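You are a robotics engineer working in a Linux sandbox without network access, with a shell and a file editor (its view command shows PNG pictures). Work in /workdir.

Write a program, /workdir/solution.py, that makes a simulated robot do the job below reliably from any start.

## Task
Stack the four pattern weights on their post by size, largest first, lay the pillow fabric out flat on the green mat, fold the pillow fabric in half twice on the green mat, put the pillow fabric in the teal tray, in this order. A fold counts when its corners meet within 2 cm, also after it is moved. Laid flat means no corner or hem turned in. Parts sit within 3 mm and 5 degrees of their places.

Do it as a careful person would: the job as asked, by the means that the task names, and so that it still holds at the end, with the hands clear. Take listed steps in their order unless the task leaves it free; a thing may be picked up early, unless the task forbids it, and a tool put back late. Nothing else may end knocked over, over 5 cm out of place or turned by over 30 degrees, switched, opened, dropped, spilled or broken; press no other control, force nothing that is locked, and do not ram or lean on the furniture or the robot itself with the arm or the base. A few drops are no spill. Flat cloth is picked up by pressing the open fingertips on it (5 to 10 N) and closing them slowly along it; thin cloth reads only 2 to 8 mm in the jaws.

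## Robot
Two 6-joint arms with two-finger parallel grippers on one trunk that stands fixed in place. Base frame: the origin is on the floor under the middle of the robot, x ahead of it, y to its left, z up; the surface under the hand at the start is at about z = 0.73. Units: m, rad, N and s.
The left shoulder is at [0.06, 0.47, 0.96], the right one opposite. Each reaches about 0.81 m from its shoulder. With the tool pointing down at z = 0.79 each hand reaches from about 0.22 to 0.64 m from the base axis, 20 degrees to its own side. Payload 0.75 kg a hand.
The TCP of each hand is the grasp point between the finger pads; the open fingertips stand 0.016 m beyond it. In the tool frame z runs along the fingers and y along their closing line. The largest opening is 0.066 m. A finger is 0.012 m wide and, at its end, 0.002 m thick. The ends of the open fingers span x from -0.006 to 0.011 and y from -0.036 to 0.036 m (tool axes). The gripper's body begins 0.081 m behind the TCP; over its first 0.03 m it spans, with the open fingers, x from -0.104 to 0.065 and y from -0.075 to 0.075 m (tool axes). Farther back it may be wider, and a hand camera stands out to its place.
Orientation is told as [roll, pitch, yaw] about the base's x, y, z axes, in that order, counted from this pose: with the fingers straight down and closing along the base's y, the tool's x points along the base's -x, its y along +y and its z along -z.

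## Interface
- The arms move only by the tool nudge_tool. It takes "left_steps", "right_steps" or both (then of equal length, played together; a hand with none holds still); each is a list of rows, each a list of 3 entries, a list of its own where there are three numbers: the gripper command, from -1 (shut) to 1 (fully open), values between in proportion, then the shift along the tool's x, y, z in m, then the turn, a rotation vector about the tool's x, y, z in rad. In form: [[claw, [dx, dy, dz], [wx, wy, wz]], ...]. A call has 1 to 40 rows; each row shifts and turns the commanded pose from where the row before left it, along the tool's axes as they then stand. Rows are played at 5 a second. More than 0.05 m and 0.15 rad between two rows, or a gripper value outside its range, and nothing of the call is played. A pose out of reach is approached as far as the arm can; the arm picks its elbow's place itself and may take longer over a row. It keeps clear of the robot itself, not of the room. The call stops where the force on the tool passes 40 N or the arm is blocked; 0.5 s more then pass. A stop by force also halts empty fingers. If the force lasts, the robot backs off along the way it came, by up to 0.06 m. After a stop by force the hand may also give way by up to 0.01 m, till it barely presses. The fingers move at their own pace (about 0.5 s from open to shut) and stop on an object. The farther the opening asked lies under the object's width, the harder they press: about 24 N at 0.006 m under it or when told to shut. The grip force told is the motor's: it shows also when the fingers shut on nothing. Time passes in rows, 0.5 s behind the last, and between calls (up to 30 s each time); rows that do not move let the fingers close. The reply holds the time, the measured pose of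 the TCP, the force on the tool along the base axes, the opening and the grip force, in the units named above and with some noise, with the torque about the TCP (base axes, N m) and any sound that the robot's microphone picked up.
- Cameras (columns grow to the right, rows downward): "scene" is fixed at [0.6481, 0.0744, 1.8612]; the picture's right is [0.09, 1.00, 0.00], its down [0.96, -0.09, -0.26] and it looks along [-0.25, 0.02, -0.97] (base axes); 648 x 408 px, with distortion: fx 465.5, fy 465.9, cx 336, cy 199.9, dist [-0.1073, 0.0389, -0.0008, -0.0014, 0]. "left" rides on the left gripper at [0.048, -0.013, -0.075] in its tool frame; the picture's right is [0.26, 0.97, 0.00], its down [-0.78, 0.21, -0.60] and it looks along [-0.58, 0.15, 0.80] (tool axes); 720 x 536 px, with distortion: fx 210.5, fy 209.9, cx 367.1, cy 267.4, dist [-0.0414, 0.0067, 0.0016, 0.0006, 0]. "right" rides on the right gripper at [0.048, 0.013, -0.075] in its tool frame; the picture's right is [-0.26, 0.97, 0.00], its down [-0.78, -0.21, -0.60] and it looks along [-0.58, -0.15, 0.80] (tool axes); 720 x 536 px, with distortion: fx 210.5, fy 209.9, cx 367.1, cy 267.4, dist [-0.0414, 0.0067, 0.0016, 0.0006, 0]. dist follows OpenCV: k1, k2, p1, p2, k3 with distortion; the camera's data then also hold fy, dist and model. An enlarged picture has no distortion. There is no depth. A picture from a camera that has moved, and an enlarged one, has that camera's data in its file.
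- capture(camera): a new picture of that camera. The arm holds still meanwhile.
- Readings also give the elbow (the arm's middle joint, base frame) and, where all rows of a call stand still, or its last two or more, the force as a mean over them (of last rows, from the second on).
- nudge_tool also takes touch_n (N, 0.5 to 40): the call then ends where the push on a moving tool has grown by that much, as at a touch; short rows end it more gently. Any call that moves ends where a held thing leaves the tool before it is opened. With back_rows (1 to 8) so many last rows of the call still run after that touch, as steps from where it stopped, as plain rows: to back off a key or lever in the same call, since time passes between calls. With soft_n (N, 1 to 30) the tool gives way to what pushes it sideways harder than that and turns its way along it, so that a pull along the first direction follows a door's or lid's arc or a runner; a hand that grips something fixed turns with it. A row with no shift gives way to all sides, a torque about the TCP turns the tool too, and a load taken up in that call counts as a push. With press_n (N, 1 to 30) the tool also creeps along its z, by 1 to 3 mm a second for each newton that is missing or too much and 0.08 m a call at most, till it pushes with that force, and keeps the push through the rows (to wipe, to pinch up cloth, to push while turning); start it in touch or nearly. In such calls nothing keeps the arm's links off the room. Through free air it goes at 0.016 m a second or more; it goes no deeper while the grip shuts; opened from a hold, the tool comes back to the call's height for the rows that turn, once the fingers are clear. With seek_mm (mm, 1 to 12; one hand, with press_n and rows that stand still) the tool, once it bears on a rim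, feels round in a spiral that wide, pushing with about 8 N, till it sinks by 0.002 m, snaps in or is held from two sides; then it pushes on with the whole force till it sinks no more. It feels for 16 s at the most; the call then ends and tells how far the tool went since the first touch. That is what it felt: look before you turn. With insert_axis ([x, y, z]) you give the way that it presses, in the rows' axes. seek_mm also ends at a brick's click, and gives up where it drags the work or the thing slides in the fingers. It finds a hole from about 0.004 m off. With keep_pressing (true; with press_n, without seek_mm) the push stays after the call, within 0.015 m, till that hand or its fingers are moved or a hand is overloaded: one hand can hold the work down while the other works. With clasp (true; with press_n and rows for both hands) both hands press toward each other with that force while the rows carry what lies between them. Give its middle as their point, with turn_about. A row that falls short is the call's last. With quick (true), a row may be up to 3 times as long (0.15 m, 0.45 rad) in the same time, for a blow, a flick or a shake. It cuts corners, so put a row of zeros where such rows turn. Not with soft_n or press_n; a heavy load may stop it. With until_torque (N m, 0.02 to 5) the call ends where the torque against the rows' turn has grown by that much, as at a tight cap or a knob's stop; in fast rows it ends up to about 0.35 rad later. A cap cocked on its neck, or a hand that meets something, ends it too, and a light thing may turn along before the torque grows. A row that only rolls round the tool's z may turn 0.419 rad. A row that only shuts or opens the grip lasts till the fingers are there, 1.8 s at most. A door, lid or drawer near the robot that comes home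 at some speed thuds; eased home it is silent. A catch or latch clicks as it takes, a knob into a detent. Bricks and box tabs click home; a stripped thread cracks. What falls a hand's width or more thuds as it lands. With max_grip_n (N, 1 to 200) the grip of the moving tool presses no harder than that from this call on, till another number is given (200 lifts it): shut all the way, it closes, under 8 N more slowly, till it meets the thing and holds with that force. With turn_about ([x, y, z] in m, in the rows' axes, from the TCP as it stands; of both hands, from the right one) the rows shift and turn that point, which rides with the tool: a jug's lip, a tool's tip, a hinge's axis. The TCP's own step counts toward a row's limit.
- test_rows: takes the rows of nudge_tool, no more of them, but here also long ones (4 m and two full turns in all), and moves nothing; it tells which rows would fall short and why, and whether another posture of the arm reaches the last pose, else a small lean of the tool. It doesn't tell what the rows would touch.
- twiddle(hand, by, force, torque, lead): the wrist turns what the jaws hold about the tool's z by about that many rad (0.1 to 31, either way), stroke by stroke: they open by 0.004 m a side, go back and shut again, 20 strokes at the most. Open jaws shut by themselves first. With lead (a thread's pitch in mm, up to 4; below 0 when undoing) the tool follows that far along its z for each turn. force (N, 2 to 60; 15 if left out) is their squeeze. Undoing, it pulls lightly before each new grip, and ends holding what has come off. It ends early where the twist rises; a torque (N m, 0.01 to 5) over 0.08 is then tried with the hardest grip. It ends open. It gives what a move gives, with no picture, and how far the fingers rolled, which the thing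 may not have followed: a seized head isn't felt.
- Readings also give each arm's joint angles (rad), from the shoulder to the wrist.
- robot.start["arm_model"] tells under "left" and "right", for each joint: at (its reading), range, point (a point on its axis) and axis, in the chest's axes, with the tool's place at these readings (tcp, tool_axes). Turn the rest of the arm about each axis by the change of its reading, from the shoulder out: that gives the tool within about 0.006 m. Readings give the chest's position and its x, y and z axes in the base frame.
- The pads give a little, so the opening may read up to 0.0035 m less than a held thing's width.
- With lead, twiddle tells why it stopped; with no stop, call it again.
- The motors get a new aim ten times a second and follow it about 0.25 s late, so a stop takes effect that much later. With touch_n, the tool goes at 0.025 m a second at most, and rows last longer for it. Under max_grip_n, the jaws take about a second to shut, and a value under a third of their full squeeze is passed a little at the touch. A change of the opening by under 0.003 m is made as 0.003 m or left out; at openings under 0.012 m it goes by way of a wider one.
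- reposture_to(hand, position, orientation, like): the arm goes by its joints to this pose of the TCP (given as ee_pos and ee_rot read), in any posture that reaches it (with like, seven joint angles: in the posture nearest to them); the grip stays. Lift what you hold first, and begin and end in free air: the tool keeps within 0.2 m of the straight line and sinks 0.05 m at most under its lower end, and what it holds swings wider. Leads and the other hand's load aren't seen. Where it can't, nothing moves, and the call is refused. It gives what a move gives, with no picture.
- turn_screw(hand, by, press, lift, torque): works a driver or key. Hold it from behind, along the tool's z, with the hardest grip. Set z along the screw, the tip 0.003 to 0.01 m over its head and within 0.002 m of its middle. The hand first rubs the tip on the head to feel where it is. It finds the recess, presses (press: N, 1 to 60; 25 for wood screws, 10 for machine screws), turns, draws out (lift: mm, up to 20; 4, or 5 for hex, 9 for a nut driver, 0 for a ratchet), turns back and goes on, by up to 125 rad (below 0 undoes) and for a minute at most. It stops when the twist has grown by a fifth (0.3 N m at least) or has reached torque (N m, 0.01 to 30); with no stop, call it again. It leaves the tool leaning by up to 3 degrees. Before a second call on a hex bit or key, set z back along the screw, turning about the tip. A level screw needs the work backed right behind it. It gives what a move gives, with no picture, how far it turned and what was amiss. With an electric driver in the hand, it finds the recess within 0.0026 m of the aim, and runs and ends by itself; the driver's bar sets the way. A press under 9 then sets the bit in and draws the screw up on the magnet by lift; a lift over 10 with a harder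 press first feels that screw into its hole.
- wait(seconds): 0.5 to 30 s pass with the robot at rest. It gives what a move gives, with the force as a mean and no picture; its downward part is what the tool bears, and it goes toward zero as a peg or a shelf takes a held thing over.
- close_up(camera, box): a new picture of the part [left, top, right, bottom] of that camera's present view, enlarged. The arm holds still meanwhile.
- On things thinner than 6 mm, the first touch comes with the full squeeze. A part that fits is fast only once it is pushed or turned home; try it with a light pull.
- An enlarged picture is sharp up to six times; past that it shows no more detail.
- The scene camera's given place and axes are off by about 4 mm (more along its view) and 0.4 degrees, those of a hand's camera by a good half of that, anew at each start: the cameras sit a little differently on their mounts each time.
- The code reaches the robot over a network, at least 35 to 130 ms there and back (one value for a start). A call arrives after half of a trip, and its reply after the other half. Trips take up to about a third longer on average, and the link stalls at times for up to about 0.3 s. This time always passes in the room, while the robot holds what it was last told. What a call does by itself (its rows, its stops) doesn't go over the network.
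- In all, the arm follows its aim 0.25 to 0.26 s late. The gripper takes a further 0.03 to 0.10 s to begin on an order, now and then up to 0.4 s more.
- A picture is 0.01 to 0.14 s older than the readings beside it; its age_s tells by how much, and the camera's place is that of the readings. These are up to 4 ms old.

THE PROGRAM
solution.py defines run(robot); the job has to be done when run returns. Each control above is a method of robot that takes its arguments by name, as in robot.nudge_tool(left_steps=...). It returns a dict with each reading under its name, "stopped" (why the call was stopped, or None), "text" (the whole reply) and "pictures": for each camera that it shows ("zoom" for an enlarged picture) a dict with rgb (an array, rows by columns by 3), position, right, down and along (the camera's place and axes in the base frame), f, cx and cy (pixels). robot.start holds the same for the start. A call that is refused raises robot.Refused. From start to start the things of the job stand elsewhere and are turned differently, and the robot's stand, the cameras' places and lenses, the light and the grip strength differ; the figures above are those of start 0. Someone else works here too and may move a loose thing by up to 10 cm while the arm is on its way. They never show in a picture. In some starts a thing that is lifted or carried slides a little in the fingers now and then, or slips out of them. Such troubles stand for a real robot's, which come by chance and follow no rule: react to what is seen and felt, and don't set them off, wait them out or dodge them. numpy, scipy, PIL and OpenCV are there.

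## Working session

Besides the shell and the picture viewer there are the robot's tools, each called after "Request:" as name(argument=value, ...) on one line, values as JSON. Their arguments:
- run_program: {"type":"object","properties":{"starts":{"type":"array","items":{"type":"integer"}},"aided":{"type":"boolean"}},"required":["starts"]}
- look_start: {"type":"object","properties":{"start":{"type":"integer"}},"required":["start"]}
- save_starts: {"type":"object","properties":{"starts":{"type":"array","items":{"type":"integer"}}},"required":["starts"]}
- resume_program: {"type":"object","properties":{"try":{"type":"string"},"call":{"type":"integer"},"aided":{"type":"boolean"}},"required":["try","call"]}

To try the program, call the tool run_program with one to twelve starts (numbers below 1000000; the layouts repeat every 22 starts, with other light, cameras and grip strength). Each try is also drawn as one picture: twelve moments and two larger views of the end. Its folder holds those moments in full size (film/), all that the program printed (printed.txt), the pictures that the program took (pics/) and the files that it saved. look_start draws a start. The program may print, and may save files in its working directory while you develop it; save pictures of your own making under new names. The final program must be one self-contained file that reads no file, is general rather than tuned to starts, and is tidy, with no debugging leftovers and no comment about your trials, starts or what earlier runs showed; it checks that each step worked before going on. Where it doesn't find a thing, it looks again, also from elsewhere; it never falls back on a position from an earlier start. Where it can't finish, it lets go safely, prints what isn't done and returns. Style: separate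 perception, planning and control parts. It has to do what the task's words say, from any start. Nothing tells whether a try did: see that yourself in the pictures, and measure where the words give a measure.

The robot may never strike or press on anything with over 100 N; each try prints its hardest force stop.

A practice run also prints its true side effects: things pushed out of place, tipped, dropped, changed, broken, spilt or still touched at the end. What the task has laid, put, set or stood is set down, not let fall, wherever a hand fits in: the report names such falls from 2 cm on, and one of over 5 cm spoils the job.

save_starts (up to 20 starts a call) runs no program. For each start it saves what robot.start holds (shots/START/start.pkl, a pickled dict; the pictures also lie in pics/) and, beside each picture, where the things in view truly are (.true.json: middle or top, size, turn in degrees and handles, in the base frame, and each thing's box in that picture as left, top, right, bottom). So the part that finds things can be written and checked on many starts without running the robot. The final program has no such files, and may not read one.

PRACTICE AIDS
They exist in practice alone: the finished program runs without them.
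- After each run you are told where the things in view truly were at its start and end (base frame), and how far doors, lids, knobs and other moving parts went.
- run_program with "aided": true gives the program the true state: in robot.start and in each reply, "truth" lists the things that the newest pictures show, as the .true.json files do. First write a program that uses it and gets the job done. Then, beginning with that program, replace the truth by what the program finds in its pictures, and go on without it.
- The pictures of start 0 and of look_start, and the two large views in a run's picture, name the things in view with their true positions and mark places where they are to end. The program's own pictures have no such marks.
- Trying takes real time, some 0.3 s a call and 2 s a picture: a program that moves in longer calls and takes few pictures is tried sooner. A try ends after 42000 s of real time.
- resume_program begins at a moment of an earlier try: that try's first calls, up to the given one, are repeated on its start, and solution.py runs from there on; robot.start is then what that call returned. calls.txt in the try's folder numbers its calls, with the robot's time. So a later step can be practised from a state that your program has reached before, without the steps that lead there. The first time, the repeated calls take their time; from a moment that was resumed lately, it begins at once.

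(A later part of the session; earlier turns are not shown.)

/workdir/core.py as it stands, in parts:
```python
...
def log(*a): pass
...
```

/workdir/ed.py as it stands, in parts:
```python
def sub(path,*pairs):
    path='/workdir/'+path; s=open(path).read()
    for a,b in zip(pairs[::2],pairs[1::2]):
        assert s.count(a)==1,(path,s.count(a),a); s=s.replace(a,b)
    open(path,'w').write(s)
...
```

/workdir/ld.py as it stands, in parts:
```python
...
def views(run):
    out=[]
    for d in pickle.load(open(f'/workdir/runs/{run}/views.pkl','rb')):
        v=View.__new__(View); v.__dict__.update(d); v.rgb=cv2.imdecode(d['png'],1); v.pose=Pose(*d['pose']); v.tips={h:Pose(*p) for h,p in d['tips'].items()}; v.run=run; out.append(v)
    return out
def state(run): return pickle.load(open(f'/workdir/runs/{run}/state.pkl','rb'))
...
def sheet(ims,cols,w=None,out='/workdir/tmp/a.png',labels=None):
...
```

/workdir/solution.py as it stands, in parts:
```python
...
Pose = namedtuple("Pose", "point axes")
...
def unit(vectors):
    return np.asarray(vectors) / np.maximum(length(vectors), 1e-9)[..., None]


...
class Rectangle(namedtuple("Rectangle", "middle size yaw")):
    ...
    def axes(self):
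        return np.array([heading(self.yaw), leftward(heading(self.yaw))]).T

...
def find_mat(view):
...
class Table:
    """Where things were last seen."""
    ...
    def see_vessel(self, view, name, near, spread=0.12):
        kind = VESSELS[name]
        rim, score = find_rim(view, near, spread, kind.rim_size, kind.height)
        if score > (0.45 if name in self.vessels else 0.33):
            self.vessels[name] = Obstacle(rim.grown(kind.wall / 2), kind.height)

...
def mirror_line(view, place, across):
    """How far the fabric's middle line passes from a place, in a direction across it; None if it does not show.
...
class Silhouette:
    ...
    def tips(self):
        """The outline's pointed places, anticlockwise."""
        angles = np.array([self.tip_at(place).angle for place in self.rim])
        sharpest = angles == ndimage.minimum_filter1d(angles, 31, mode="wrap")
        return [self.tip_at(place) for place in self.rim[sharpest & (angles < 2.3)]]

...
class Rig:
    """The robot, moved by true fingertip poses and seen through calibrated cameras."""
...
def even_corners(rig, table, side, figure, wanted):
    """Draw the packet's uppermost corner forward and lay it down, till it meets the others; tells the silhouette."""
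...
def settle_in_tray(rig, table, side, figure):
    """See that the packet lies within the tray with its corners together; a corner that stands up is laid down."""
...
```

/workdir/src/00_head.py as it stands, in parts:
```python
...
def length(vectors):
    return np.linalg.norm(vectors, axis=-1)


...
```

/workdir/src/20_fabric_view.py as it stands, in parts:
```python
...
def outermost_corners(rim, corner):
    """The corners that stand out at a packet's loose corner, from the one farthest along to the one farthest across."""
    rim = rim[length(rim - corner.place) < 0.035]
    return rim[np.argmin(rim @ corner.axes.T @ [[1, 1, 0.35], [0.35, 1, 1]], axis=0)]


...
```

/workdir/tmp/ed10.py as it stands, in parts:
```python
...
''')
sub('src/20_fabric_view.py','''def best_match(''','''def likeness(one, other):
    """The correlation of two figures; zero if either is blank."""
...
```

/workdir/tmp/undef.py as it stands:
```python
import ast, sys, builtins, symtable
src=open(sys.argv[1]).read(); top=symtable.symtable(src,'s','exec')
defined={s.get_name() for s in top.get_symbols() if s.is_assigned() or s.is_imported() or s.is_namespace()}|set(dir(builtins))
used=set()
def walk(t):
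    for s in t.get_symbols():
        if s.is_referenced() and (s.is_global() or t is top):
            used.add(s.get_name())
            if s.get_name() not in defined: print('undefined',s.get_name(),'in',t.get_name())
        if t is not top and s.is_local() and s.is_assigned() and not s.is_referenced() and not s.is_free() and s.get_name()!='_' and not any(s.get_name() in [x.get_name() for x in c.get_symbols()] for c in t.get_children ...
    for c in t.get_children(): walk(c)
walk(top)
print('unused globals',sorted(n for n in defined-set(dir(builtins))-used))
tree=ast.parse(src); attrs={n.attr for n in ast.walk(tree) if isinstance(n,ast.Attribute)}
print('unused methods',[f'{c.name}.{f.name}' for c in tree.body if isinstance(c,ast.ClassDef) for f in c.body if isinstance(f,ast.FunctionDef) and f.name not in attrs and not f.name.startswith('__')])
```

```bash
cd /workdir; cat > tmp/smoke.py <<'E'
import sys; sys.path.insert(0,'/workdir')
from ld import *
import solution as S
V=views('171_start270'); st=state('171_start270'); fig=st['keep']['figure']
for v in V: v.__class__=S.View; v.pose=S.Pose(*v.pose)
class R: start=globals()['start'](6)
rig=S.Rig(R())
hv=iter(V[-2:]*5); sv=iter([V[-4],V[-3]]*5)
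rig.hand_view=lambda *a,**k: next(hv); rig.scene_view=lambda *a,**k: next(sv)
S.travel=lambda rig,p,*a,**k: print('travel',{h:x.point for h,x in p.items()}) or True
S.park=lambda *a,**k: None; S.survey=lambda *a: None
table=S.Table(S.find_mat(V[-4])); table.see_vessel(V[-4],'teal tray',np.array([0.36,0.386]))
print(table.vessels)
for side in S.HANDS:
    try:
        print(side, S.settle_in_tray(rig,table,side,fig)); print(S.even_corners(rig,table,side,fig,S.CORNERS_CLOSE))
    except S.Mishap as m: print(side,m)
# mirror line
import re
L=open('runs/171_start270/log.txt').read()
print(re.findall(r'.*NOTE axis.*',L))
ns=[int(x) for x in re.findall(r'\[(\d+) .*NOTE axis',L)]
for v in V:
    if v.n in ns:
        p=v.tips[v.hand]; print(v.n, S.mirror_line(v,p.point,S.unit(p.axes[:2,1])))
E
python3 tmp/smoke.py; python3 tmp/undef.py solution.py | grep -v "unused local"; grep -n "PATIENCE =" solution.py; grep -c "#dev" solution.py
```

```text
{'teal tray': Obstacle(outline=Rectangle(middle=array([0.361 , 0.3864]), size=array([0.2 , 0.26]), yaw=np.float64(-0.08999999999999941)), height=0.04)}
travel {'left': array([0.4675, 0.2891, 0.855 ])}
travel {'left': array([0.4704, 0.379 , 0.855 ])}
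unused globals ['run']
unused methods []
22:PATIENCE = 3200.0  # the time after which the fabric is not taken up again
0
Traceback (most recent call last):
  File "/workdir/tmp/smoke.py", line 16, in <module>
    print(side, S.settle_in_tray(rig,table,side,fig)); print(S.even_corners(rig,table,side,fig,S.CORNERS_CLOSE))
                ~~~~~~~~~~~~~~~~^^^^^^^^^^^^^^^^^^^^
  File "/workdir/solution.py", line 2476, in settle_in_tray
    uppermost, behind, _, gap = corner_gap(rig, table, "left", loose_corner(seen, side), figure)
                                ~~~~~~~~~~^^^^^^^^^^^^^^^^^^^^^^^^^^^^^^^^^^^^^^^^^^^^^^^^^^^^^^
  File "/workdir/solution.py", line 2406, in corner_gap
    uppermost, outermost = uppermost_corner(views, corner, figure), corners_in(views[0], corner, floor)
                                                                    ~~~~~~~~~~^^^^^^^^^^^^^^^^^^^^^^^^^
  File "/workdir/solution.py", line 743, in corners_in
    return above(outermost_corners(top.outline(patch), corner), floor + 0.001)
                 ~~~~~~~~~~~~~~~~~^^^^^^^^^^^^^^^^^^^^^^^^^^^^
  File "/workdir/solution.py", line 736, in outermost_corners
    return rim[np.argmin(rim @ corner.axes.T @ [[1, 1, 0.35], [0.35, 1, 1]], axis=0)]
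               ~~~~~~~~~^^^^^^^^^^^^^^^^^^^^^^^^^^^^^^^^^^^^^^^^^^^^^^^^^^^^^^^^^^^^
    return _wrapfunc(a, 'argmin', axis=axis, out=out, **kwds)
    return bound(*args, **kwds)
ValueError: attempt to get argmin of an empty sequence
```

```bash
cd /workdir; cat > tmp/ed12.py <<'E'
import sys; sys.path.insert(0,'/workdir')
from ed import *
sub('src/20_fabric_view.py','''    rim = rim[length(rim - corner.place) < 0.035]
''','''    distances = length(rim - corner.place)
    rim = rim[distances <= max(0.035, distances.min())]
''')
E
python3 tmp/ed12.py; ./mk.py; python3 tmp/smoke.py; grep -n "argmin\|argmax\|\.min()\|\.max()\| max(\| min(" src/10_view.py src/15_things.py src/20_fabric_view.py | cut -c1-190
```

```text
{'teal tray': Obstacle(outline=Rectangle(middle=array([0.361 , 0.3864]), size=array([0.2 , 0.26]), yaw=np.float64(-0.08999999999999941)), height=0.04)}
travel {'left': array([0.4675, 0.2891, 0.855 ])}
travel {'left': array([0.4704, 0.379 , 0.855 ])}
travel {'left': array([0.4668, 0.2691, 0.855 ])}
travel {'left': array([0.4694, 0.349 , 0.855 ])}
left the packet's corners do not lie open on each other
travel {'left': array([0.3681, 0.295 , 0.855 ])}
travel {'left': array([0.371, 0.385, 0.855])}
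right None
travel {'right': array([0.3375, 0.219 , 0.855 ])}
travel {'right': array([0.343, 0.308, 0.855])}
<solution.Silhouette object at 0x7ff36fb3d810>
['[197 282s 901r] NOTE axis 0.84 0 -0.04', '[198 282s 902r] NOTE axis 0.79 0 0.0']
197 0.0
198 0.0
src/10_view.py:89:        return self.origin + self.step * max(rims, key=len)[:, 0, ::-1]
src/10_view.py:125:        if np.abs(seen.size - MAT_SIZE).max() < 0.03:
src/10_view.py:140:    at = np.nonzero(crest > min(0.008, np.percentile(crest[on_mat], 85)))
src/10_view.py:165:    rays, axis = rays[keep], slant[keep].argmax(1)
src/10_view.py:166:    if np.bincount(axis, minlength=2).min() < 100:
src/10_view.py:182:    guess = max((np.r_[swing, rough, view.pose.point[2] + rise] for rise in np.arange(-0.02, 0.02, 0.001)),
src/10_view.py:207:    shift = min((mat.axes @ cells * GRID_PITCH for cells in product(range(-2, 3), repeat=2)), key=misfit)
src/15_things.py:19:        half = np.abs(cells).max()
src/15_things.py:24:        best = np.unravel_index(np.argmax(scores * self.sought), scores.shape)
src/15_things.py:34:    return EdgeMap(view, near, spread, max(diameters), step, height).match(outline, angles)
src/15_things.py:47:        return max((edges.match(outline @ turn(yaw * UP)[:2, :2].T, normals + yaw) + (yaw,) for yaw in yaws),
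src/20_fabric_view.py:62:    score, offset, slant = max(matches, default=(0, 0, 0))
src/20_fabric_view.py:101:        return self.rim[(np.argmin(length(self.rim - place)) + steps) % len(self.rim)]
src/20_fabric_view.py:109:        return self.tip_at(self.rim[np.argmax(self.rim @ direction)])
src/20_fabric_view.py:122:        return self.rim[np.argmin(length(self.rim - place[:2]))]
src/20_fabric_view.py:126:        return self.rim[np.argmax(unit(self.rim - self.middle) @ direction)]
src/20_fabric_view.py:136:        return max(np.ptp(end[end @ way > (end @ way).max() - 0.003] @ leftward(way)) for way in ways)
src/20_fabric_view.py:169:        return max(self.shortfall((index - 1, index)) for index in range(4))
src/20_fabric_view.py:174:        return 0.03 * np.sum(~self.open_corners()[list(line)]) + max(self.shortfall(line) - 0.02, 0)
src/20_fabric_view.py:179:        return max(-self.depth(place) for place in np.linspace(places, np.roll(places, 1, axis=0), 30).reshape(-1, 2))
src/20_fabric_view.py:182:        return self.area > 0.09 and min(map(self.shortfall, self.HEMS.values())) < 0.075
src/20_fabric_view.py:203:            return tip._replace(place=near[np.argmin(near @ tip.inward)])
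src/20_fabric_view.py:224:    if min(right[0], left[0]) < 0.8:
src/20_fabric_view.py:242:    rim = rim[distances <= max(0.035, distances.min())]
src/20_fabric_view.py:243:    return rim[np.argmin(rim @ corner.axes.T @ [[1, 1, 0.35], [0.35, 1, 1]], axis=0)]
src/20_fabric_view.py:262:    return max(map(fit, np.linspace(-0.2, 0.2, 9)))
src/20_fabric_view.py:294:    best = min(fit(np.arange(-1, 0, 0.25)), fit(np.arange(0, 1.3, 0.25)), key=lambda result: result.fun)
src/20_fabric_view.py:321:    levels = max(np.split(levels, 1 + np.nonzero(np.diff(levels) * step > 0.025)[0]), key=len)
src/20_fabric_view.py:331:    return HangingTip(np.r_[middle, lowest[2]], planes[np.argmin(misfit)])
```

```bash
cd /workdir; sed -n 195,206p src/20_fabric_view.py; sed -n 311,332p src/20_fabric_view.py; sed -n 134,142p src/10_view.py; python3 -c "import solution; print(solution.PATIENCE, solution.FABRIC_ROUNDS)"; cp solution.py tmp/solution_batch175.py
```

```text
def tip_near(view, tip, spread=0.022):
    """A tip of the fabric as a closer picture shows it; as it was, if it is not to be seen."""
    top = TopView(view, tip.place, 0.13, 0.001, 0.002)
    for patch in fabric_patches(top)[:1]:
        rim = Silhouette(top, patch).rim
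        near = rim[length(rim - tip.place) < spread]
        if len(near):
            return tip._replace(place=near[np.argmin(near @ tip.inward)])
    return tip


def hanging_tip(views, region, heights):
    """The lowest tip of fabric that hangs over a region, between two heights, as all the pictures
    allow it; None if none hangs there."""
    step = 0.003
    local = np.array(list(product(*(np.arange(-half, half + step / 2, step) for half in region.size / 2))))
    points = np.array([above(region.place(local), height) for height in np.arange(*heights, step)])
    masks = [cv2.erode(cv2.dilate(255 * np.uint8(orange_coloured(view.rgb)), np.ones((13, 13))), np.ones((9, 9)))
             for view in views]
    filled = np.all([view.sample(points, mask) > 127 for view, mask in zip(views, masks)], axis=0)
    levels = np.nonzero(filled.any(1))[0]
    levels = max(np.split(levels, 1 + np.nonzero(np.diff(levels) * step > 0.025)[0]), key=len)
    if len(levels) * step < 0.015:
        return None
    lowest, body = points[levels[0]][filled[levels[0]]][0], points[filled]
    end = body[(length(body - lowest) < 0.05) & (body[:, 2] < lowest[2] + 0.023), :2]
    middle = body[length(body - lowest) < 0.025, :2].mean(0)
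    sights = np.array([bearing(middle - view.pose.point[:2]) for view in views])
    widths = np.ptp(end @ leftward(heading(sights).T), axis=0)
    planes = np.linspace(0, np.pi, 36, endpoint=False)
    misfit = length(0.004 + 0.044 * np.abs(np.sin(planes[:, None] - sights)) - widths)
    return HangingTip(np.r_[middle, lowest[2]], planes[np.argmin(misfit)])

    light = cv2.GaussianBlur(np.log(np.float32(rgb).mean(2) + 10), (0, 0), 1.3)
    dy, dx = np.gradient(light)
    (dxy, dxx), dyy = np.gradient(dx), np.gradient(dy, axis=0)
    crest = np.maximum(np.hypot((dxx - dyy) / 2, dxy) - (dxx + dyy) / 2, 1e-9) * on_mat + 1e-9
    if on_mat.sum() < 2000:
        return np.zeros((0, 2)), np.zeros((0, 2))
    at = np.nonzero(crest > min(0.008, np.percentile(crest[on_mat], 85)))
    sine, cosine = (cv2.GaussianBlur(part * crest ** 2, (0, 0), 2)[at] for part in (-2 * dxy, dyy - dxx))
    across = heading(np.arctan2(sine, cosine) / 2)
3200.0 60
```

Request:
run_program(starts=[1000,1001,1002,1003,1004,1005,1006,1007,1008,1009,1010,1011], aided=false)

```text
start 1000: the program ran to its end; ended at 632 s after 414 calls; force stops 0; side effects: none; picture: runs/175_start1000/film.png
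truly, at the start (base frame, m): weight post middle [0.583, -0.274, 0.772], turned 79.0 degrees; large pattern weight middle [0.467, -0.388, 0.744], turned -84.0 degrees; medium pattern weight middle [0.367, -0.329, 0.744], turned -84.0 degrees; small pattern weight middle [0.375, -0.407, 0.744], turned -84.0 degrees; tiny pattern weight middle [0.477, -0.314, 0.744], turned 145.0 degrees; pillow fabric middle [0.664, 0.413, 0.753], its own corners [[0.736, 0.513, 0.745], [0.564, 0.493, 0.739], [0.577, 0.319, 0.739], [0.778, 0.345, 0.747]], 27% lying open; green mat top [0.525, 0.025, 0.73], turned 90.0 degrees; fabric tray top [0.407, 0.382, 0.734], turned -88.0 degrees; pattern weight tray middle [0.417, -0.363, 0.736], turned -84.0 degrees; teal tray middle [0.407, 0.382, 0.75], turned -88.0 degrees
truly, at the end (base frame, m): weight post middle [0.58, -0.274, 0.772], turned 79.0 degrees; large pattern weight middle [0.58, -0.274, 0.751], turned -84.0 degrees; medium pattern weight middle [0.58, -0.275, 0.765], turned -114.0 degrees; small pattern weight middle [0.58, -0.275, 0.779], turned -115.0 degrees; tiny pattern weight middle [0.58, -0.275, 0.793], turned 145.0 degrees; pillow fabric middle [0.412, 0.372, 0.738], its own corners [[0.355, 0.26, 0.741], [0.348, 0.274, 0.735], [0.35, 0.257, 0.735], [0.351, 0.258, 0.736]], 27% lying open; green mat top [0.525, 0.025, 0.73], turned 90.0 degrees; fabric tray top [0.407, 0.382, 0.734], turned -88.0 degrees; teal tray middle [0.407, 0.382, 0.75], turned -88.0 degrees; pattern weight tray middle [0.417, -0.364, 0.736], turned -85.0 degrees

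start 1001: the program ran to its end; ended at 3282 s after 2091 calls; force stops 0; side effects: none; picture: runs/175_start1001/film.png
truly, at the start (base frame, m): weight post middle [0.55, -0.311, 0.772], turned -159.0 degrees; large pattern weight middle [0.385, -0.442, 0.744], turned -89.0 degrees; medium pattern weight middle [0.291, -0.375, 0.744], turned -89.0 degrees; small pattern weight middle [0.277, -0.453, 0.744], turned -16.0 degrees; tiny pattern weight middle [0.394, -0.366, 0.744], turned 1.0 degrees; pillow fabric middle [0.659, 0.388, 0.753], its own corners [[0.718, 0.496, 0.745], [0.55, 0.454, 0.739], [0.584, 0.284, 0.739], [0.78, 0.334, 0.747]], 27% lying open; green mat top [0.475, -0.025, 0.73], turned 90.0 degrees; fabric tray top [0.379, 0.34, 0.734], turned -80.0 degrees; teal tray middle [0.379, 0.34, 0.75], turned -80.0 degrees; pattern weight tray middle [0.338, -0.413, 0.736], turned -89.0 degrees
truly, at the end (base frame, m): weight post middle [0.55, -0.311, 0.772], turned -159.0 degrees; large pattern weight middle [0.549, -0.311, 0.751], turned -88.0 degrees; medium pattern weight middle [0.549, -0.31, 0.765], turned -112.0 degrees; small pattern weight middle [0.55, -0.311, 0.779], turned -15.0 degrees; tiny pattern weight middle [0.549, -0.311, 0.793], turned 2.0 degrees; pillow fabric middle [0.45, -0.03, 0.733], its own corners [[0.512, -0.259, 0.731], [0.51, 0.179, 0.734], [0.514, 0.193, 0.731], [0.525, -0.237, 0.743]], 53% lying open; green mat top [0.475, -0.025, 0.73], turned 90.0 degrees; fabric tray top [0.375, 0.365, 0.734], turned -85.0 degrees; teal tray middle [0.375, 0.365, 0.75], turned -85.0 degrees; pattern weight tray middle [0.338, -0.413, 0.736], turned -89.0 degrees
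715 s: taking the fabric up again, as the fabric's corners have parted in the tray.
1807 s: taking the fabric up again, as the packet's corners do not lie open on each other.
1982 s: taking the fabric up again, as no corner of the fabric hangs free.
2722 s: taking the fabric up again, as the packet's corners do not lie open on each other.
Stopped, as the fabric's corners do not meet. Not done: fold it in half twice; put it in the teal tray.

start 1002: the program ran to its end; ended at 3234 s after 2075 calls; force stops 0; side effects: none; picture: runs/175_start1002/film.png
truly, at the start (base frame, m): weight post middle [0.611, -0.281, 0.772], turned -6.0 degrees; large pattern weight middle [0.476, -0.364, 0.744], turned -85.0 degrees; medium pattern weight middle [0.377, -0.305, 0.744], turned -85.0 degrees; small pattern weight middle [0.385, -0.383, 0.744], turned -85.0 degrees; tiny pattern weight middle [0.455, -0.307, 0.744], turned 6.0 degrees; pillow fabric middle [0.657, 0.45, 0.753], its own corners [[0.732, 0.547, 0.745], [0.56, 0.533, 0.739], [0.566, 0.359, 0.739], [0.767, 0.377, 0.747]], 27% lying open; green mat top [0.525, 0.025, 0.73], turned 90.0 degrees; fabric tray top [0.406, 0.435, 0.734], turned -88.0 degrees; pattern weight tray middle [0.427, -0.339, 0.736], turned -85.0 degrees; teal tray middle [0.406, 0.435, 0.75], turned -88.0 degrees
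truly, at the end (base frame, m): weight post middle [0.61, -0.281, 0.772], turned -6.0 degrees; large pattern weight middle [0.61, -0.281, 0.751], turned -56.0 degrees; medium pattern weight middle [0.61, -0.282, 0.765], turned -118.0 degrees; small pattern weight middle [0.609, -0.281, 0.779], turned -73.0 degrees; tiny pattern weight middle [0.61, -0.282, 0.793], turned 6.0 degrees; pillow fabric middle [0.517, 0.048, 0.733], its own corners [[0.67, -0.162, 0.731], [0.665, 0.228, 0.759], [0.366, 0.261, 0.731], [0.382, -0.138, 0.744]], 95% lying open; green mat top [0.525, 0.025, 0.73], turned 90.0 degrees; fabric tray top [0.406, 0.435, 0.734], turned -88.0 degrees; pattern weight tray middle [0.427, -0.339, 0.736], turned -85.0 degrees; teal tray middle [0.406, 0.435, 0.75], turned -88.0 degrees
405 s: taking the fabric up again, as no corner of the fabric hangs free.
581 s: taking the fabric up again, as no corner of the fabric hangs free.
1363 s: taking the fabric up again, as the fabric's corners have parted in the tray.
1782 s: taking the fabric up again, as the fabric's corners do not meet.
2682 s: taking the fabric up again, as a corner has slipped out.
Stopped, as the fabric does not lie flat. Not done: lay the fabric out flat; fold it in half twice; put it in the teal tray.

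start 1003: the program ran to its end; ended at 3487 s after 2310 calls; force stops 1, the hardest at 46 N; side effects: none; picture: runs/175_start1003/film.png
truly, at the start (base frame, m): weight post middle [0.573, -0.384, 0.772], turned 38.0 degrees; large pattern weight middle [0.407, -0.437, 0.744], turned -86.0 degrees; medium pattern weight middle [0.309, -0.376, 0.744], turned -86.0 degrees; small pattern weight middle [0.315, -0.454, 0.744], turned -86.0 degrees; tiny pattern weight middle [0.401, -0.36, 0.744], turned -86.0 degrees; pillow fabric middle [0.607, 0.377, 0.753], its own corners [[0.681, 0.476, 0.745], [0.508, 0.459, 0.739], [0.518, 0.285, 0.739], [0.719, 0.307, 0.747]], 27% lying open; green mat top [0.475, -0.025, 0.73], turned 90.0 degrees; fabric tray top [0.356, 0.369, 0.734], turned -91.0 degrees; pattern weight tray middle [0.358, -0.41, 0.736], turned -86.0 degrees; teal tray middle [0.356, 0.369, 0.75], turned -91.0 degrees
truly, at the end (base frame, m): weight post middle [0.573, -0.384, 0.772], turned 38.0 degrees; large pattern weight middle [0.573, -0.384, 0.751], turned -86.0 degrees; medium pattern weight middle [0.573, -0.383, 0.765], turned -120.0 degrees; small pattern weight middle [0.573, -0.384, 0.779], turned -126.0 degrees; tiny pattern weight middle [0.574, -0.384, 0.793], turned -131.0 degrees; pillow fabric middle [0.443, -0.031, 0.75], its own corners [[0.476, -0.15, 0.731], [0.398, -0.098, 0.736], [0.435, 0.146, 0.734], [0.393, -0.12, 0.737]], 22% lying open; green mat top [0.475, -0.025, 0.73], turned 90.0 degrees; fabric tray top [0.356, 0.369, 0.734], turned -91.0 degrees; teal tray middle [0.356, 0.369, 0.75], turned -91.0 degrees; pattern weight tray middle [0.358, -0.41, 0.736], turned -86.0 degrees
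839 s: taking the fabric up again, as the fabric's corners have parted in the tray.
1515 s: taking the fabric up again, as the fabric's corners do not meet.
2036 s: taking the fabric up again, as the fabric's corners do not meet.
2936 s: taking the fabric up again, as the fabric's corners have parted in the tray.
3181 s: taking the fabric up again, as the fabric shows no long hem.
Stopped, as the fabric shows no long hem. Not done: lay the fabric out flat; fold it in half twice; put it in the teal tray.

start 1004: the program ran to its end; ended at 834 s after 556 calls; force stops 0; side effects: none; picture: runs/175_start1004/film.png
truly, at the start (base frame, m): weight post middle [0.539, -0.326, 0.772], turned -24.0 degrees; large pattern weight middle [0.376, -0.44, 0.744], turned -41.0 degrees; medium pattern weight middle [0.298, -0.362, 0.744], turned -91.0 degrees; small pattern weight middle [0.296, -0.44, 0.744], turned -91.0 degrees; tiny pattern weight middle [0.367, -0.345, 0.744], turned 179.0 degrees; pillow fabric middle [0.627, 0.394, 0.753], its own corners [[0.733, 0.456, 0.745], [0.567, 0.507, 0.739], [0.509, 0.343, 0.739], [0.703, 0.286, 0.747]], 28% lying open; green mat top [0.475, -0.025, 0.73], turned 90.0 degrees; fabric tray top [0.37, 0.39, 0.734], turned -90.0 degrees; pattern weight tray middle [0.343, -0.401, 0.736], turned -91.0 degrees
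truly, at the end (base frame, m): weight post middle [0.537, -0.327, 0.772], turned -24.0 degrees; large pattern weight middle [0.537, -0.327, 0.751], turned -70.0 degrees; medium pattern weight middle [0.537, -0.327, 0.765], turned -115.0 degrees; small pattern weight middle [0.537, -0.327, 0.779], turned -117.0 degrees; tiny pattern weight middle [0.537, -0.327, 0.793], turned 122.0 degrees; pillow fabric middle [0.369, 0.376, 0.738], its own corners [[0.3, 0.275, 0.742], [0.303, 0.269, 0.735], [0.298, 0.264, 0.735], [0.301, 0.277, 0.737]], 27% lying open; green mat top [0.475, -0.025, 0.73], turned 90.0 degrees; fabric tray top [0.37, 0.39, 0.734], turned -90.0 degrees; pattern weight tray middle [0.343, -0.401, 0.736], turned -91.0 degrees; teal tray middle [0.37, 0.39, 0.75], turned -90.0 degrees

start 1005: the program ran to its end; ended at 3379 s after 2216 calls; force stops 1, the hardest at 40 N; side effects: none; picture: runs/175_start1005/film.png
truly, at the start (base frame, m): weight post middle [0.581, -0.327, 0.772], turned 149.0 degrees; large pattern weight middle [0.412, -0.375, 0.744], turned -90.0 degrees; medium pattern weight middle [0.319, -0.307, 0.744], turned -90.0 degrees; small pattern weight middle [0.319, -0.385, 0.744], turned -90.0 degrees; tiny pattern weight middle [0.433, -0.287, 0.744], turned -94.0 degrees; pillow fabric middle [0.671, 0.464, 0.753], its own corners [[0.733, 0.571, 0.745], [0.563, 0.534, 0.739], [0.593, 0.362, 0.739], [0.79, 0.407, 0.747]], 27% lying open; green mat top [0.475, 0.025, 0.73], turned 90.0 degrees; fabric tray top [0.386, 0.445, 0.734], turned -93.0 degrees; pattern weight tray middle [0.365, -0.345, 0.736], turned -90.0 degrees; teal tray middle [0.386, 0.445, 0.75], turned -93.0 degrees
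truly, at the end (base frame, m): weight post middle [0.581, -0.327, 0.772], turned 149.0 degrees; large pattern weight middle [0.581, -0.327, 0.751], turned -89.0 degrees; medium pattern weight middle [0.581, -0.327, 0.765], turned -123.0 degrees; small pattern weight middle [0.581, -0.328, 0.779], turned -117.0 degrees; tiny pattern weight middle [0.582, -0.327, 0.793], turned -121.0 degrees; pillow fabric middle [0.417, 0.012, 0.733], its own corners [[0.264, -0.205, 0.741], [0.268, 0.179, 0.736], [0.561, 0.236, 0.736], [0.541, -0.19, 0.737]], 85% lying open; green mat top [0.475, 0.025, 0.73], turned 90.0 degrees; fabric tray top [0.386, 0.445, 0.734], turned -93.0 degrees; pattern weight tray middle [0.366, -0.344, 0.736], turned -90.0 degrees; teal tray middle [0.386, 0.445, 0.75], turned -93.0 degrees
822 s: taking the fabric up again, as the fabric's corners do not meet.
1284 s: taking the fabric up again, as the fabric's corners do not meet.
2033 s: taking the fabric up again, as the fabric's corners have parted in the tray.
2270 s: taking the fabric up again, as the fabric's corners do not meet.
2507 s: taking the fabric up again, as the fabric's corners do not meet.
2681 s: taking the fabric up again, as no corner of the fabric hangs free.
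3132 s: taking the fabric up again, as the packet's corners do not lie open on each other.
Stopped, as the fabric does not lie flat. Not done: lay the fabric out flat; fold it in half twice; put it in the teal tray.

start 1006: the program ran to its end; ended at 892 s after 600 calls; force stops 0; side effects: none; picture: runs/175_start1006/film.png
truly, at the start (base frame, m): weight post middle [0.544, -0.306, 0.772], turned 114.0 degrees; large pattern weight middle [0.413, -0.441, 0.744], turned -95.0 degrees; medium pattern weight middle [0.327, -0.365, 0.744], turned -95.0 degrees; small pattern weight middle [0.32, -0.443, 0.744], turned -95.0 degrees; tiny pattern weight middle [0.398, -0.353, 0.744], turned 51.0 degrees; pillow fabric middle [0.684, 0.364, 0.753], its own corners [[0.747, 0.47, 0.745], [0.577, 0.434, 0.739], [0.606, 0.262, 0.739], [0.803, 0.306, 0.747]], 27% lying open; green mat top [0.475, -0.025, 0.73], turned 90.0 degrees; fabric tray top [0.37, 0.356, 0.734], turned -90.0 degrees; pattern weight tray middle [0.369, -0.407, 0.736], turned -95.0 degrees; teal tray middle [0.37, 0.356, 0.75], turned -90.0 degrees
truly, at the end (base frame, m): weight post middle [0.544, -0.306, 0.772], turned 114.0 degrees; large pattern weight middle [0.543, -0.307, 0.751], turned -95.0 degrees; medium pattern weight middle [0.545, -0.307, 0.765], turned -107.0 degrees; small pattern weight middle [0.543, -0.307, 0.779], turned -118.0 degrees; tiny pattern weight middle [0.543, -0.307, 0.793], turned 0.0 degrees; pillow fabric middle [0.38, 0.346, 0.738], its own corners [[0.309, 0.242, 0.74], [0.309, 0.244, 0.735], [0.312, 0.229, 0.741], [0.307, 0.247, 0.735]], 27% lying open; green mat top [0.475, -0.025, 0.73], turned 90.0 degrees; fabric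 tray top [0.37, 0.356, 0.734], turned -90.0 degrees; teal tray middle [0.37, 0.356, 0.75], turned -90.0 degrees; pattern weight tray middle [0.369, -0.407, 0.736], turned -95.0 degrees
375 s: taking the fabric up again, as the fabric's corners do not meet.

start 1007: the program ran to its end; ended at 1183 s after 751 calls; force stops 0; side effects: none; picture: runs/175_start1007/film.png
truly, at the start (base frame, m): weight post middle [0.508, -0.39, 0.772], turned -176.0 degrees; large pattern weight middle [0.38, -0.424, 0.744], turned -101.0 degrees; medium pattern weight middle [0.302, -0.36, 0.744], turned -94.0 degrees; small pattern weight middle [0.297, -0.438, 0.744], turned -94.0 degrees; tiny pattern weight middle [0.396, -0.358, 0.744], turned -94.0 degrees; pillow fabric middle [0.654, 0.332, 0.753], its own corners [[0.769, 0.375, 0.745], [0.615, 0.454, 0.739], [0.529, 0.303, 0.739], [0.71, 0.212, 0.747]], 27% lying open; green mat top [0.475, -0.025, 0.73], turned 90.0 degrees; fabric tray top [0.365, 0.375, 0.734], turned -93.0 degrees; pattern weight tray middle [0.346, -0.401, 0.736], turned -94.0 degrees; teal tray middle [0.365, 0.375, 0.75], turned -93.0 degrees
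truly, at the end (base frame, m): weight post middle [0.506, -0.391, 0.772], turned -176.0 degrees; large pattern weight middle [0.506, -0.391, 0.751], turned -101.0 degrees; medium pattern weight middle [0.506, -0.39, 0.765], turned -122.0 degrees; small pattern weight middle [0.506, -0.391, 0.779], turned -117.0 degrees; tiny pattern weight middle [0.506, -0.391, 0.793], turned -133.0 degrees; pillow fabric middle [0.369, 0.379, 0.739], its own corners [[0.283, 0.281, 0.737], [0.29, 0.291, 0.744], [0.286, 0.293, 0.747], [0.287, 0.284, 0.735]], 25% lying open; green mat top [0.475, -0.025, 0.73], turned 90.0 degrees; fabric tray top [0.365, 0.375, 0.734], turned -93.0 degrees; pattern weight tray middle [0.346, -0.401, 0.736], turned -94.0 degrees; teal tray middle [0.365, 0.375, 0.75], turned -93.0 degrees
636 s: taking the fabric up again, as the fabric's corners have parted in the tray.

start 1008: the program ran to its end; ended at 536 s after 377 calls; force stops 0; side effects: none; picture: runs/175_start1008/film.png
truly, at the start (base frame, m): weight post middle [0.583, -0.378, 0.772], turned -35.0 degrees; large pattern weight middle [0.452, -0.415, 0.744], turned -93.0 degrees; medium pattern weight middle [0.366, -0.35, 0.744], turned 42.0 degrees; small pattern weight middle [0.359, -0.421, 0.744], turned -93.0 degrees; tiny pattern weight middle [0.456, -0.338, 0.744], turned -93.0 degrees; pillow fabric middle [0.634, 0.409, 0.753], its own corners [[0.729, 0.487, 0.745], [0.557, 0.511, 0.739], [0.525, 0.34, 0.739], [0.726, 0.314, 0.747]], 27% lying open; green mat top [0.475, -0.025, 0.73], turned 90.0 degrees; fabric tray top [0.378, 0.379, 0.734], turned -94.0 degrees; pattern weight tray middle [0.407, -0.383, 0.736], turned -93.0 degrees
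truly, at the end (base frame, m): weight post middle [0.583, -0.378, 0.772], turned -35.0 degrees; large pattern weight middle [0.582, -0.378, 0.751], turned -93.0 degrees; medium pattern weight middle [0.583, -0.379, 0.765], turned 53.0 degrees; small pattern weight middle [0.582, -0.378, 0.779], turned -94.0 degrees; tiny pattern weight middle [0.584, -0.378, 0.793], turned -150.0 degrees; pillow fabric middle [0.384, 0.363, 0.738], its own corners [[0.311, 0.261, 0.742], [0.318, 0.258, 0.735], [0.31, 0.257, 0.735], [0.306, 0.265, 0.743]], 27% lying open; green mat top [0.475, -0.025, 0.73], turned 90.0 degrees; fabric tray top [0.378, 0.379, 0.734], turned -94.0 degrees; teal tray middle [0.378, 0.379, 0.75], turned -94.0 degrees; pattern weight tray middle [0.407, -0.383, 0.736], turned -93.0 degrees

start 1009: the program ran to its end; ended at 2385 s after 1482 calls; force stops 0; side effects: none; picture: runs/175_start1009/film.png
truly, at the start (base frame, m): weight post middle [0.54, -0.35, 0.772], turned 62.0 degrees; large pattern weight middle [0.392, -0.432, 0.744], turned -99.0 degrees; medium pattern weight middle [0.311, -0.349, 0.744], turned -99.0 degrees; small pattern weight middle [0.299, -0.426, 0.744], turned -99.0 degrees; tiny pattern weight middle [0.418, -0.368, 0.744], turned -69.0 degrees; pillow fabric middle [0.664, 0.326, 0.753], its own corners [[0.75, 0.415, 0.745], [0.577, 0.42, 0.739], [0.564, 0.246, 0.739], [0.767, 0.242, 0.747]], 27% lying open; green mat top [0.475, -0.025, 0.73], turned 90.0 degrees; fabric tray top [0.358, 0.355, 0.734], turned -89.0 degrees; pattern weight tray middle [0.35, -0.394, 0.736], turned -99.0 degrees; teal tray middle [0.358, 0.355, 0.75], turned -89.0 degrees
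truly, at the end (base frame, m): weight post middle [0.539, -0.35, 0.772], turned 62.0 degrees; large pattern weight middle [0.539, -0.35, 0.751], turned -99.0 degrees; medium pattern weight middle [0.538, -0.35, 0.765], turned -120.0 degrees; small pattern weight middle [0.539, -0.35, 0.779], turned -120.0 degrees; tiny pattern weight middle [0.54, -0.35, 0.793], turned -63.0 degrees; pillow fabric middle [0.357, 0.346, 0.739], its own corners [[0.281, 0.252, 0.746], [0.282, 0.248, 0.735], [0.274, 0.244, 0.735], [0.281, 0.245, 0.741]], 27% lying open; green mat top [0.475, -0.025, 0.73], turned 90.0 degrees; fabric tray top [0.358, 0.355, 0.734], turned -89.0 degrees; teal tray middle [0.358, 0.355, 0.75], turned -89.0 degrees; pattern weight tray middle [0.35, -0.394, 0.736], turned -99.0 degrees
361 s: taking the fabric up again, as the strip's end has fallen beyond the other one.
1205 s: taking the fabric up again, as the fabric's corners have parted in the tray.
1578 s: taking the fabric up again, as the strip's end has fallen beyond the other one.

start 1010: the program ran to its end; ended at 631 s after 440 calls; force stops 0; side effects: none; picture: runs/175_start1010/film.png
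truly, at the start (base frame, m): weight post middle [0.549, -0.414, 0.772], turned -23.0 degrees; large pattern weight middle [0.388, -0.441, 0.744], turned -93.0 degrees; medium pattern weight middle [0.299, -0.368, 0.744], turned -93.0 degrees; small pattern weight middle [0.295, -0.446, 0.744], turned -93.0 degrees; tiny pattern weight middle [0.365, -0.366, 0.744], turned 6.0 degrees; pillow fabric middle [0.628, 0.343, 0.753], its own corners [[0.723, 0.421, 0.745], [0.551, 0.445, 0.739], [0.519, 0.274, 0.739], [0.72, 0.247, 0.747]], 28% lying open; green mat top [0.475, -0.025, 0.73], turned 90.0 degrees; fabric tray top [0.377, 0.359, 0.734], turned -86.0 degrees; pattern weight tray middle [0.343, -0.409, 0.736], turned -93.0 degrees; teal tray middle [0.377, 0.359, 0.75], turned -86.0 degrees
truly, at the end (base frame, m): weight post middle [0.549, -0.414, 0.772], turned -23.0 degrees; large pattern weight middle [0.548, -0.414, 0.751], turned -94.0 degrees; medium pattern weight middle [0.548, -0.414, 0.765], turned -128.0 degrees; small pattern weight middle [0.548, -0.414, 0.779], turned -82.0 degrees; tiny pattern weight middle [0.549, -0.414, 0.793], turned -36.0 degrees; pillow fabric middle [0.38, 0.362, 0.738], its own corners [[0.31, 0.256, 0.744], [0.315, 0.257, 0.735], [0.314, 0.248, 0.736], [0.31, 0.256, 0.735]], 27% lying open; green mat top [0.475, -0.025, 0.73], turned 90.0 degrees; fabric tray top [0.377, 0.359, 0.734], turned -86.0 degrees; teal tray middle [0.377, 0.359, 0.75], turned -86.0 degrees; pattern weight tray middle [0.343, -0.409, 0.736], turned -93.0 degrees

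start 1011: the program ran to its end; ended at 3420 s after 2295 calls; force stops 0; side effects: none; picture: runs/175_start1011/film.png
truly, at the start (base frame, m): weight post middle [0.556, -0.242, 0.772], turned 134.0 degrees; large pattern weight middle [0.404, -0.331, 0.744], turned -93.0 degrees; medium pattern weight middle [0.315, -0.258, 0.744], turned -93.0 degrees; small pattern weight middle [0.317, -0.324, 0.744], turned 107.0 degrees; tiny pattern weight middle [0.377, -0.255, 0.744], turned -66.0 degrees; pillow fabric middle [0.693, 0.453, 0.753], its own corners [[0.734, 0.569, 0.745], [0.575, 0.501, 0.739], [0.636, 0.338, 0.739], [0.821, 0.419, 0.747]], 27% lying open; green mat top [0.475, 0.075, 0.73], turned 90.0 degrees; fabric tray top [0.389, 0.5, 0.734], turned -90.0 degrees; pattern weight tray middle [0.359, -0.299, 0.736], turned -93.0 degrees; teal tray middle [0.389, 0.5, 0.75], turned -90.0 degrees
truly, at the end (base frame, m): weight post middle [0.555, -0.244, 0.772], turned 134.0 degrees; large pattern weight middle [0.556, -0.243, 0.751], turned -86.0 degrees; medium pattern weight middle [0.555, -0.244, 0.765], turned -109.0 degrees; small pattern weight middle [0.554, -0.244, 0.779], turned 107.0 degrees; tiny pattern weight middle [0.555, -0.244, 0.793], turned -82.0 degrees; pillow fabric middle [0.493, 0.054, 0.732], its own corners [[0.376, -0.173, 0.74], [0.309, 0.243, 0.731], [0.616, 0.286, 0.736], [0.654, -0.129, 0.742]], 96% lying open; green mat top [0.475, 0.075, 0.73], turned 90.0 degrees; fabric tray top [0.389, 0.5, 0.734], turned -90.0 degrees; pattern weight tray middle [0.359, -0.299, 0.736], turned -93.0 degrees
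753 s: taking the fabric up again, as the fabric's corners have parted in the tray.
1214 s: taking the fabric up again, as the fabric's corners do not meet.
1400 s: taking the fabric up again, as no corner of the fabric hangs free.
1764 s: taking the fabric up again, as a corner has slipped out.
2599 s: taking the fabric up again, as the packet's corners do not lie open on each other.
3021 s: taking the fabric up again, as the fabric shows no long hem.
Stopped, as the fabric does not lie flat. Not done: lay the fabric out flat; fold it in half twice; put it in the teal tray.
```

```bash
cd /workdir; cat > tmp/judge175.py <<'E'
import numpy as np
C={1000:[[0.355, 0.26, 0.741], [0.348, 0.274, 0.735], [0.35, 0.257, 0.735], [0.351, 0.258, 0.736]],
1004:[[0.3, 0.275, 0.742], [0.303, 0.269, 0.735], [0.298, 0.264, 0.735], [0.301, 0.277, 0.737]],
1006:[[0.309, 0.242, 0.74], [0.309, 0.244, 0.735], [0.312, 0.229, 0.741], [0.307, 0.247, 0.735]],
1007:[[0.283, 0.281, 0.737], [0.29, 0.291, 0.744], [0.286, 0.293, 0.747], [0.287, 0.284, 0.735]],
1008:[[0.311, 0.261, 0.742], [0.318, 0.258, 0.735], [0.31, 0.257, 0.735], [0.306, 0.265, 0.743]],
1009:[[0.281, 0.252, 0.746], [0.282, 0.248, 0.735], [0.274, 0.244, 0.735], [0.281, 0.245, 0.741]],
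1010:[[0.31, 0.256, 0.744], [0.315, 0.257, 0.735], [0.314, 0.248, 0.736], [0.31, 0.256, 0.735]]}
for k,c in C.items():
    c=np.array(c); print(k, round(1000*np.linalg.norm(c[:,None]-c,axis=-1).max(),1))
E
python3 tmp/judge175.py; cmp solution.py tmp/solution_batch175.py && echo same; ls runs/175_start1000 runs/175_start1000/film; grep -h -i "stop" runs/175_start1003/calls.txt runs/175_start1005/calls.txt | cut -c1-260 | head
```

```text
1000 17.1
1004 13.5
1006 19.6
1007 15.9
1008 16.0
1009 15.3
1010 12.0
same
runs/175_start1000:
calls.txt
film
film.png
pics
printed.txt
solution.py

runs/175_start1000/film:
00_0s.png
01_62s.png
02_107s.png
03_189s.png
04_253s.png
05_348s.png
06_394s.png
07_448s.png
08_495s.png
09_558s.png
10_601s.png
11_632s.png
```

View /workdir/runs/175_start1000/film.png

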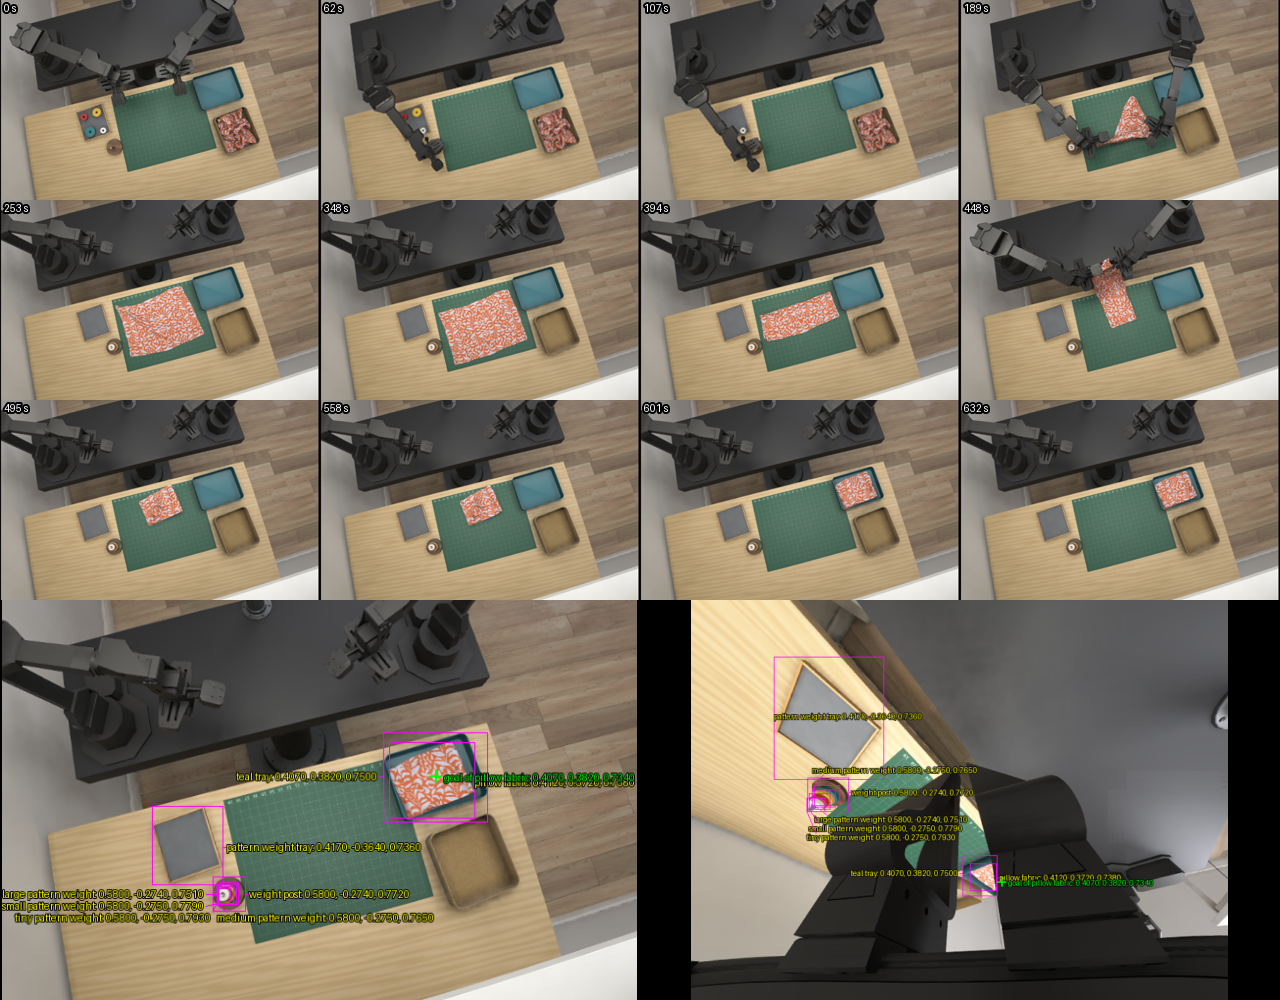

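```bash
cd /workdir; python3 - <<'E'
from ld import *
fs=[sorted(glob.glob(f'/workdir/runs/175_start{s}/film/*.png'))[-1] for s in range(1000,1012)]
sheet([np.array(Image.open(f).convert('RGB')) for f in fs],4,w=480,out='/workdir/tmp/end175.png',labels=list(range(1000,1012)))
E
head -c 600 runs/175_start1003/calls.txt; echo; grep -i -m3 "force\|block" runs/175_start1003/calls.txt runs/175_start1005/calls.txt | cut -c1-200
```

```text
1 0.9 s reposture_to
2 1.7 s reposture_to
3 4.3 s nudge_tool
4 4.3 s capture
5 4.5 s close_up
6 6.8 s nudge_tool
7 6.8 s capture
8 7.0 s capture
9 9.3 s nudge_tool
10 9.3 s capture
11 9.5 s capture
12 11.9 s nudge_tool
13 12.0 s capture
14 12.3 s capture
15 14.6 s nudge_tool
16 14.6 s capture
17 14.9 s capture
18 17.4 s nudge_tool
19 17.5 s capture
20 17.9 s capture
21 20.2 s nudge_tool
22 20.3 s capture
23 20.8 s capture
24 22.9 s nudge_tool
25 23.0 s capture
26 23.5 s capture
27 25.6 s nudge_tool
28 25.7 s capture
29 26.2 s capture
30 28.2 s nudge_tool
31 28.3 s capture
32 28.9 s capture
33 
```

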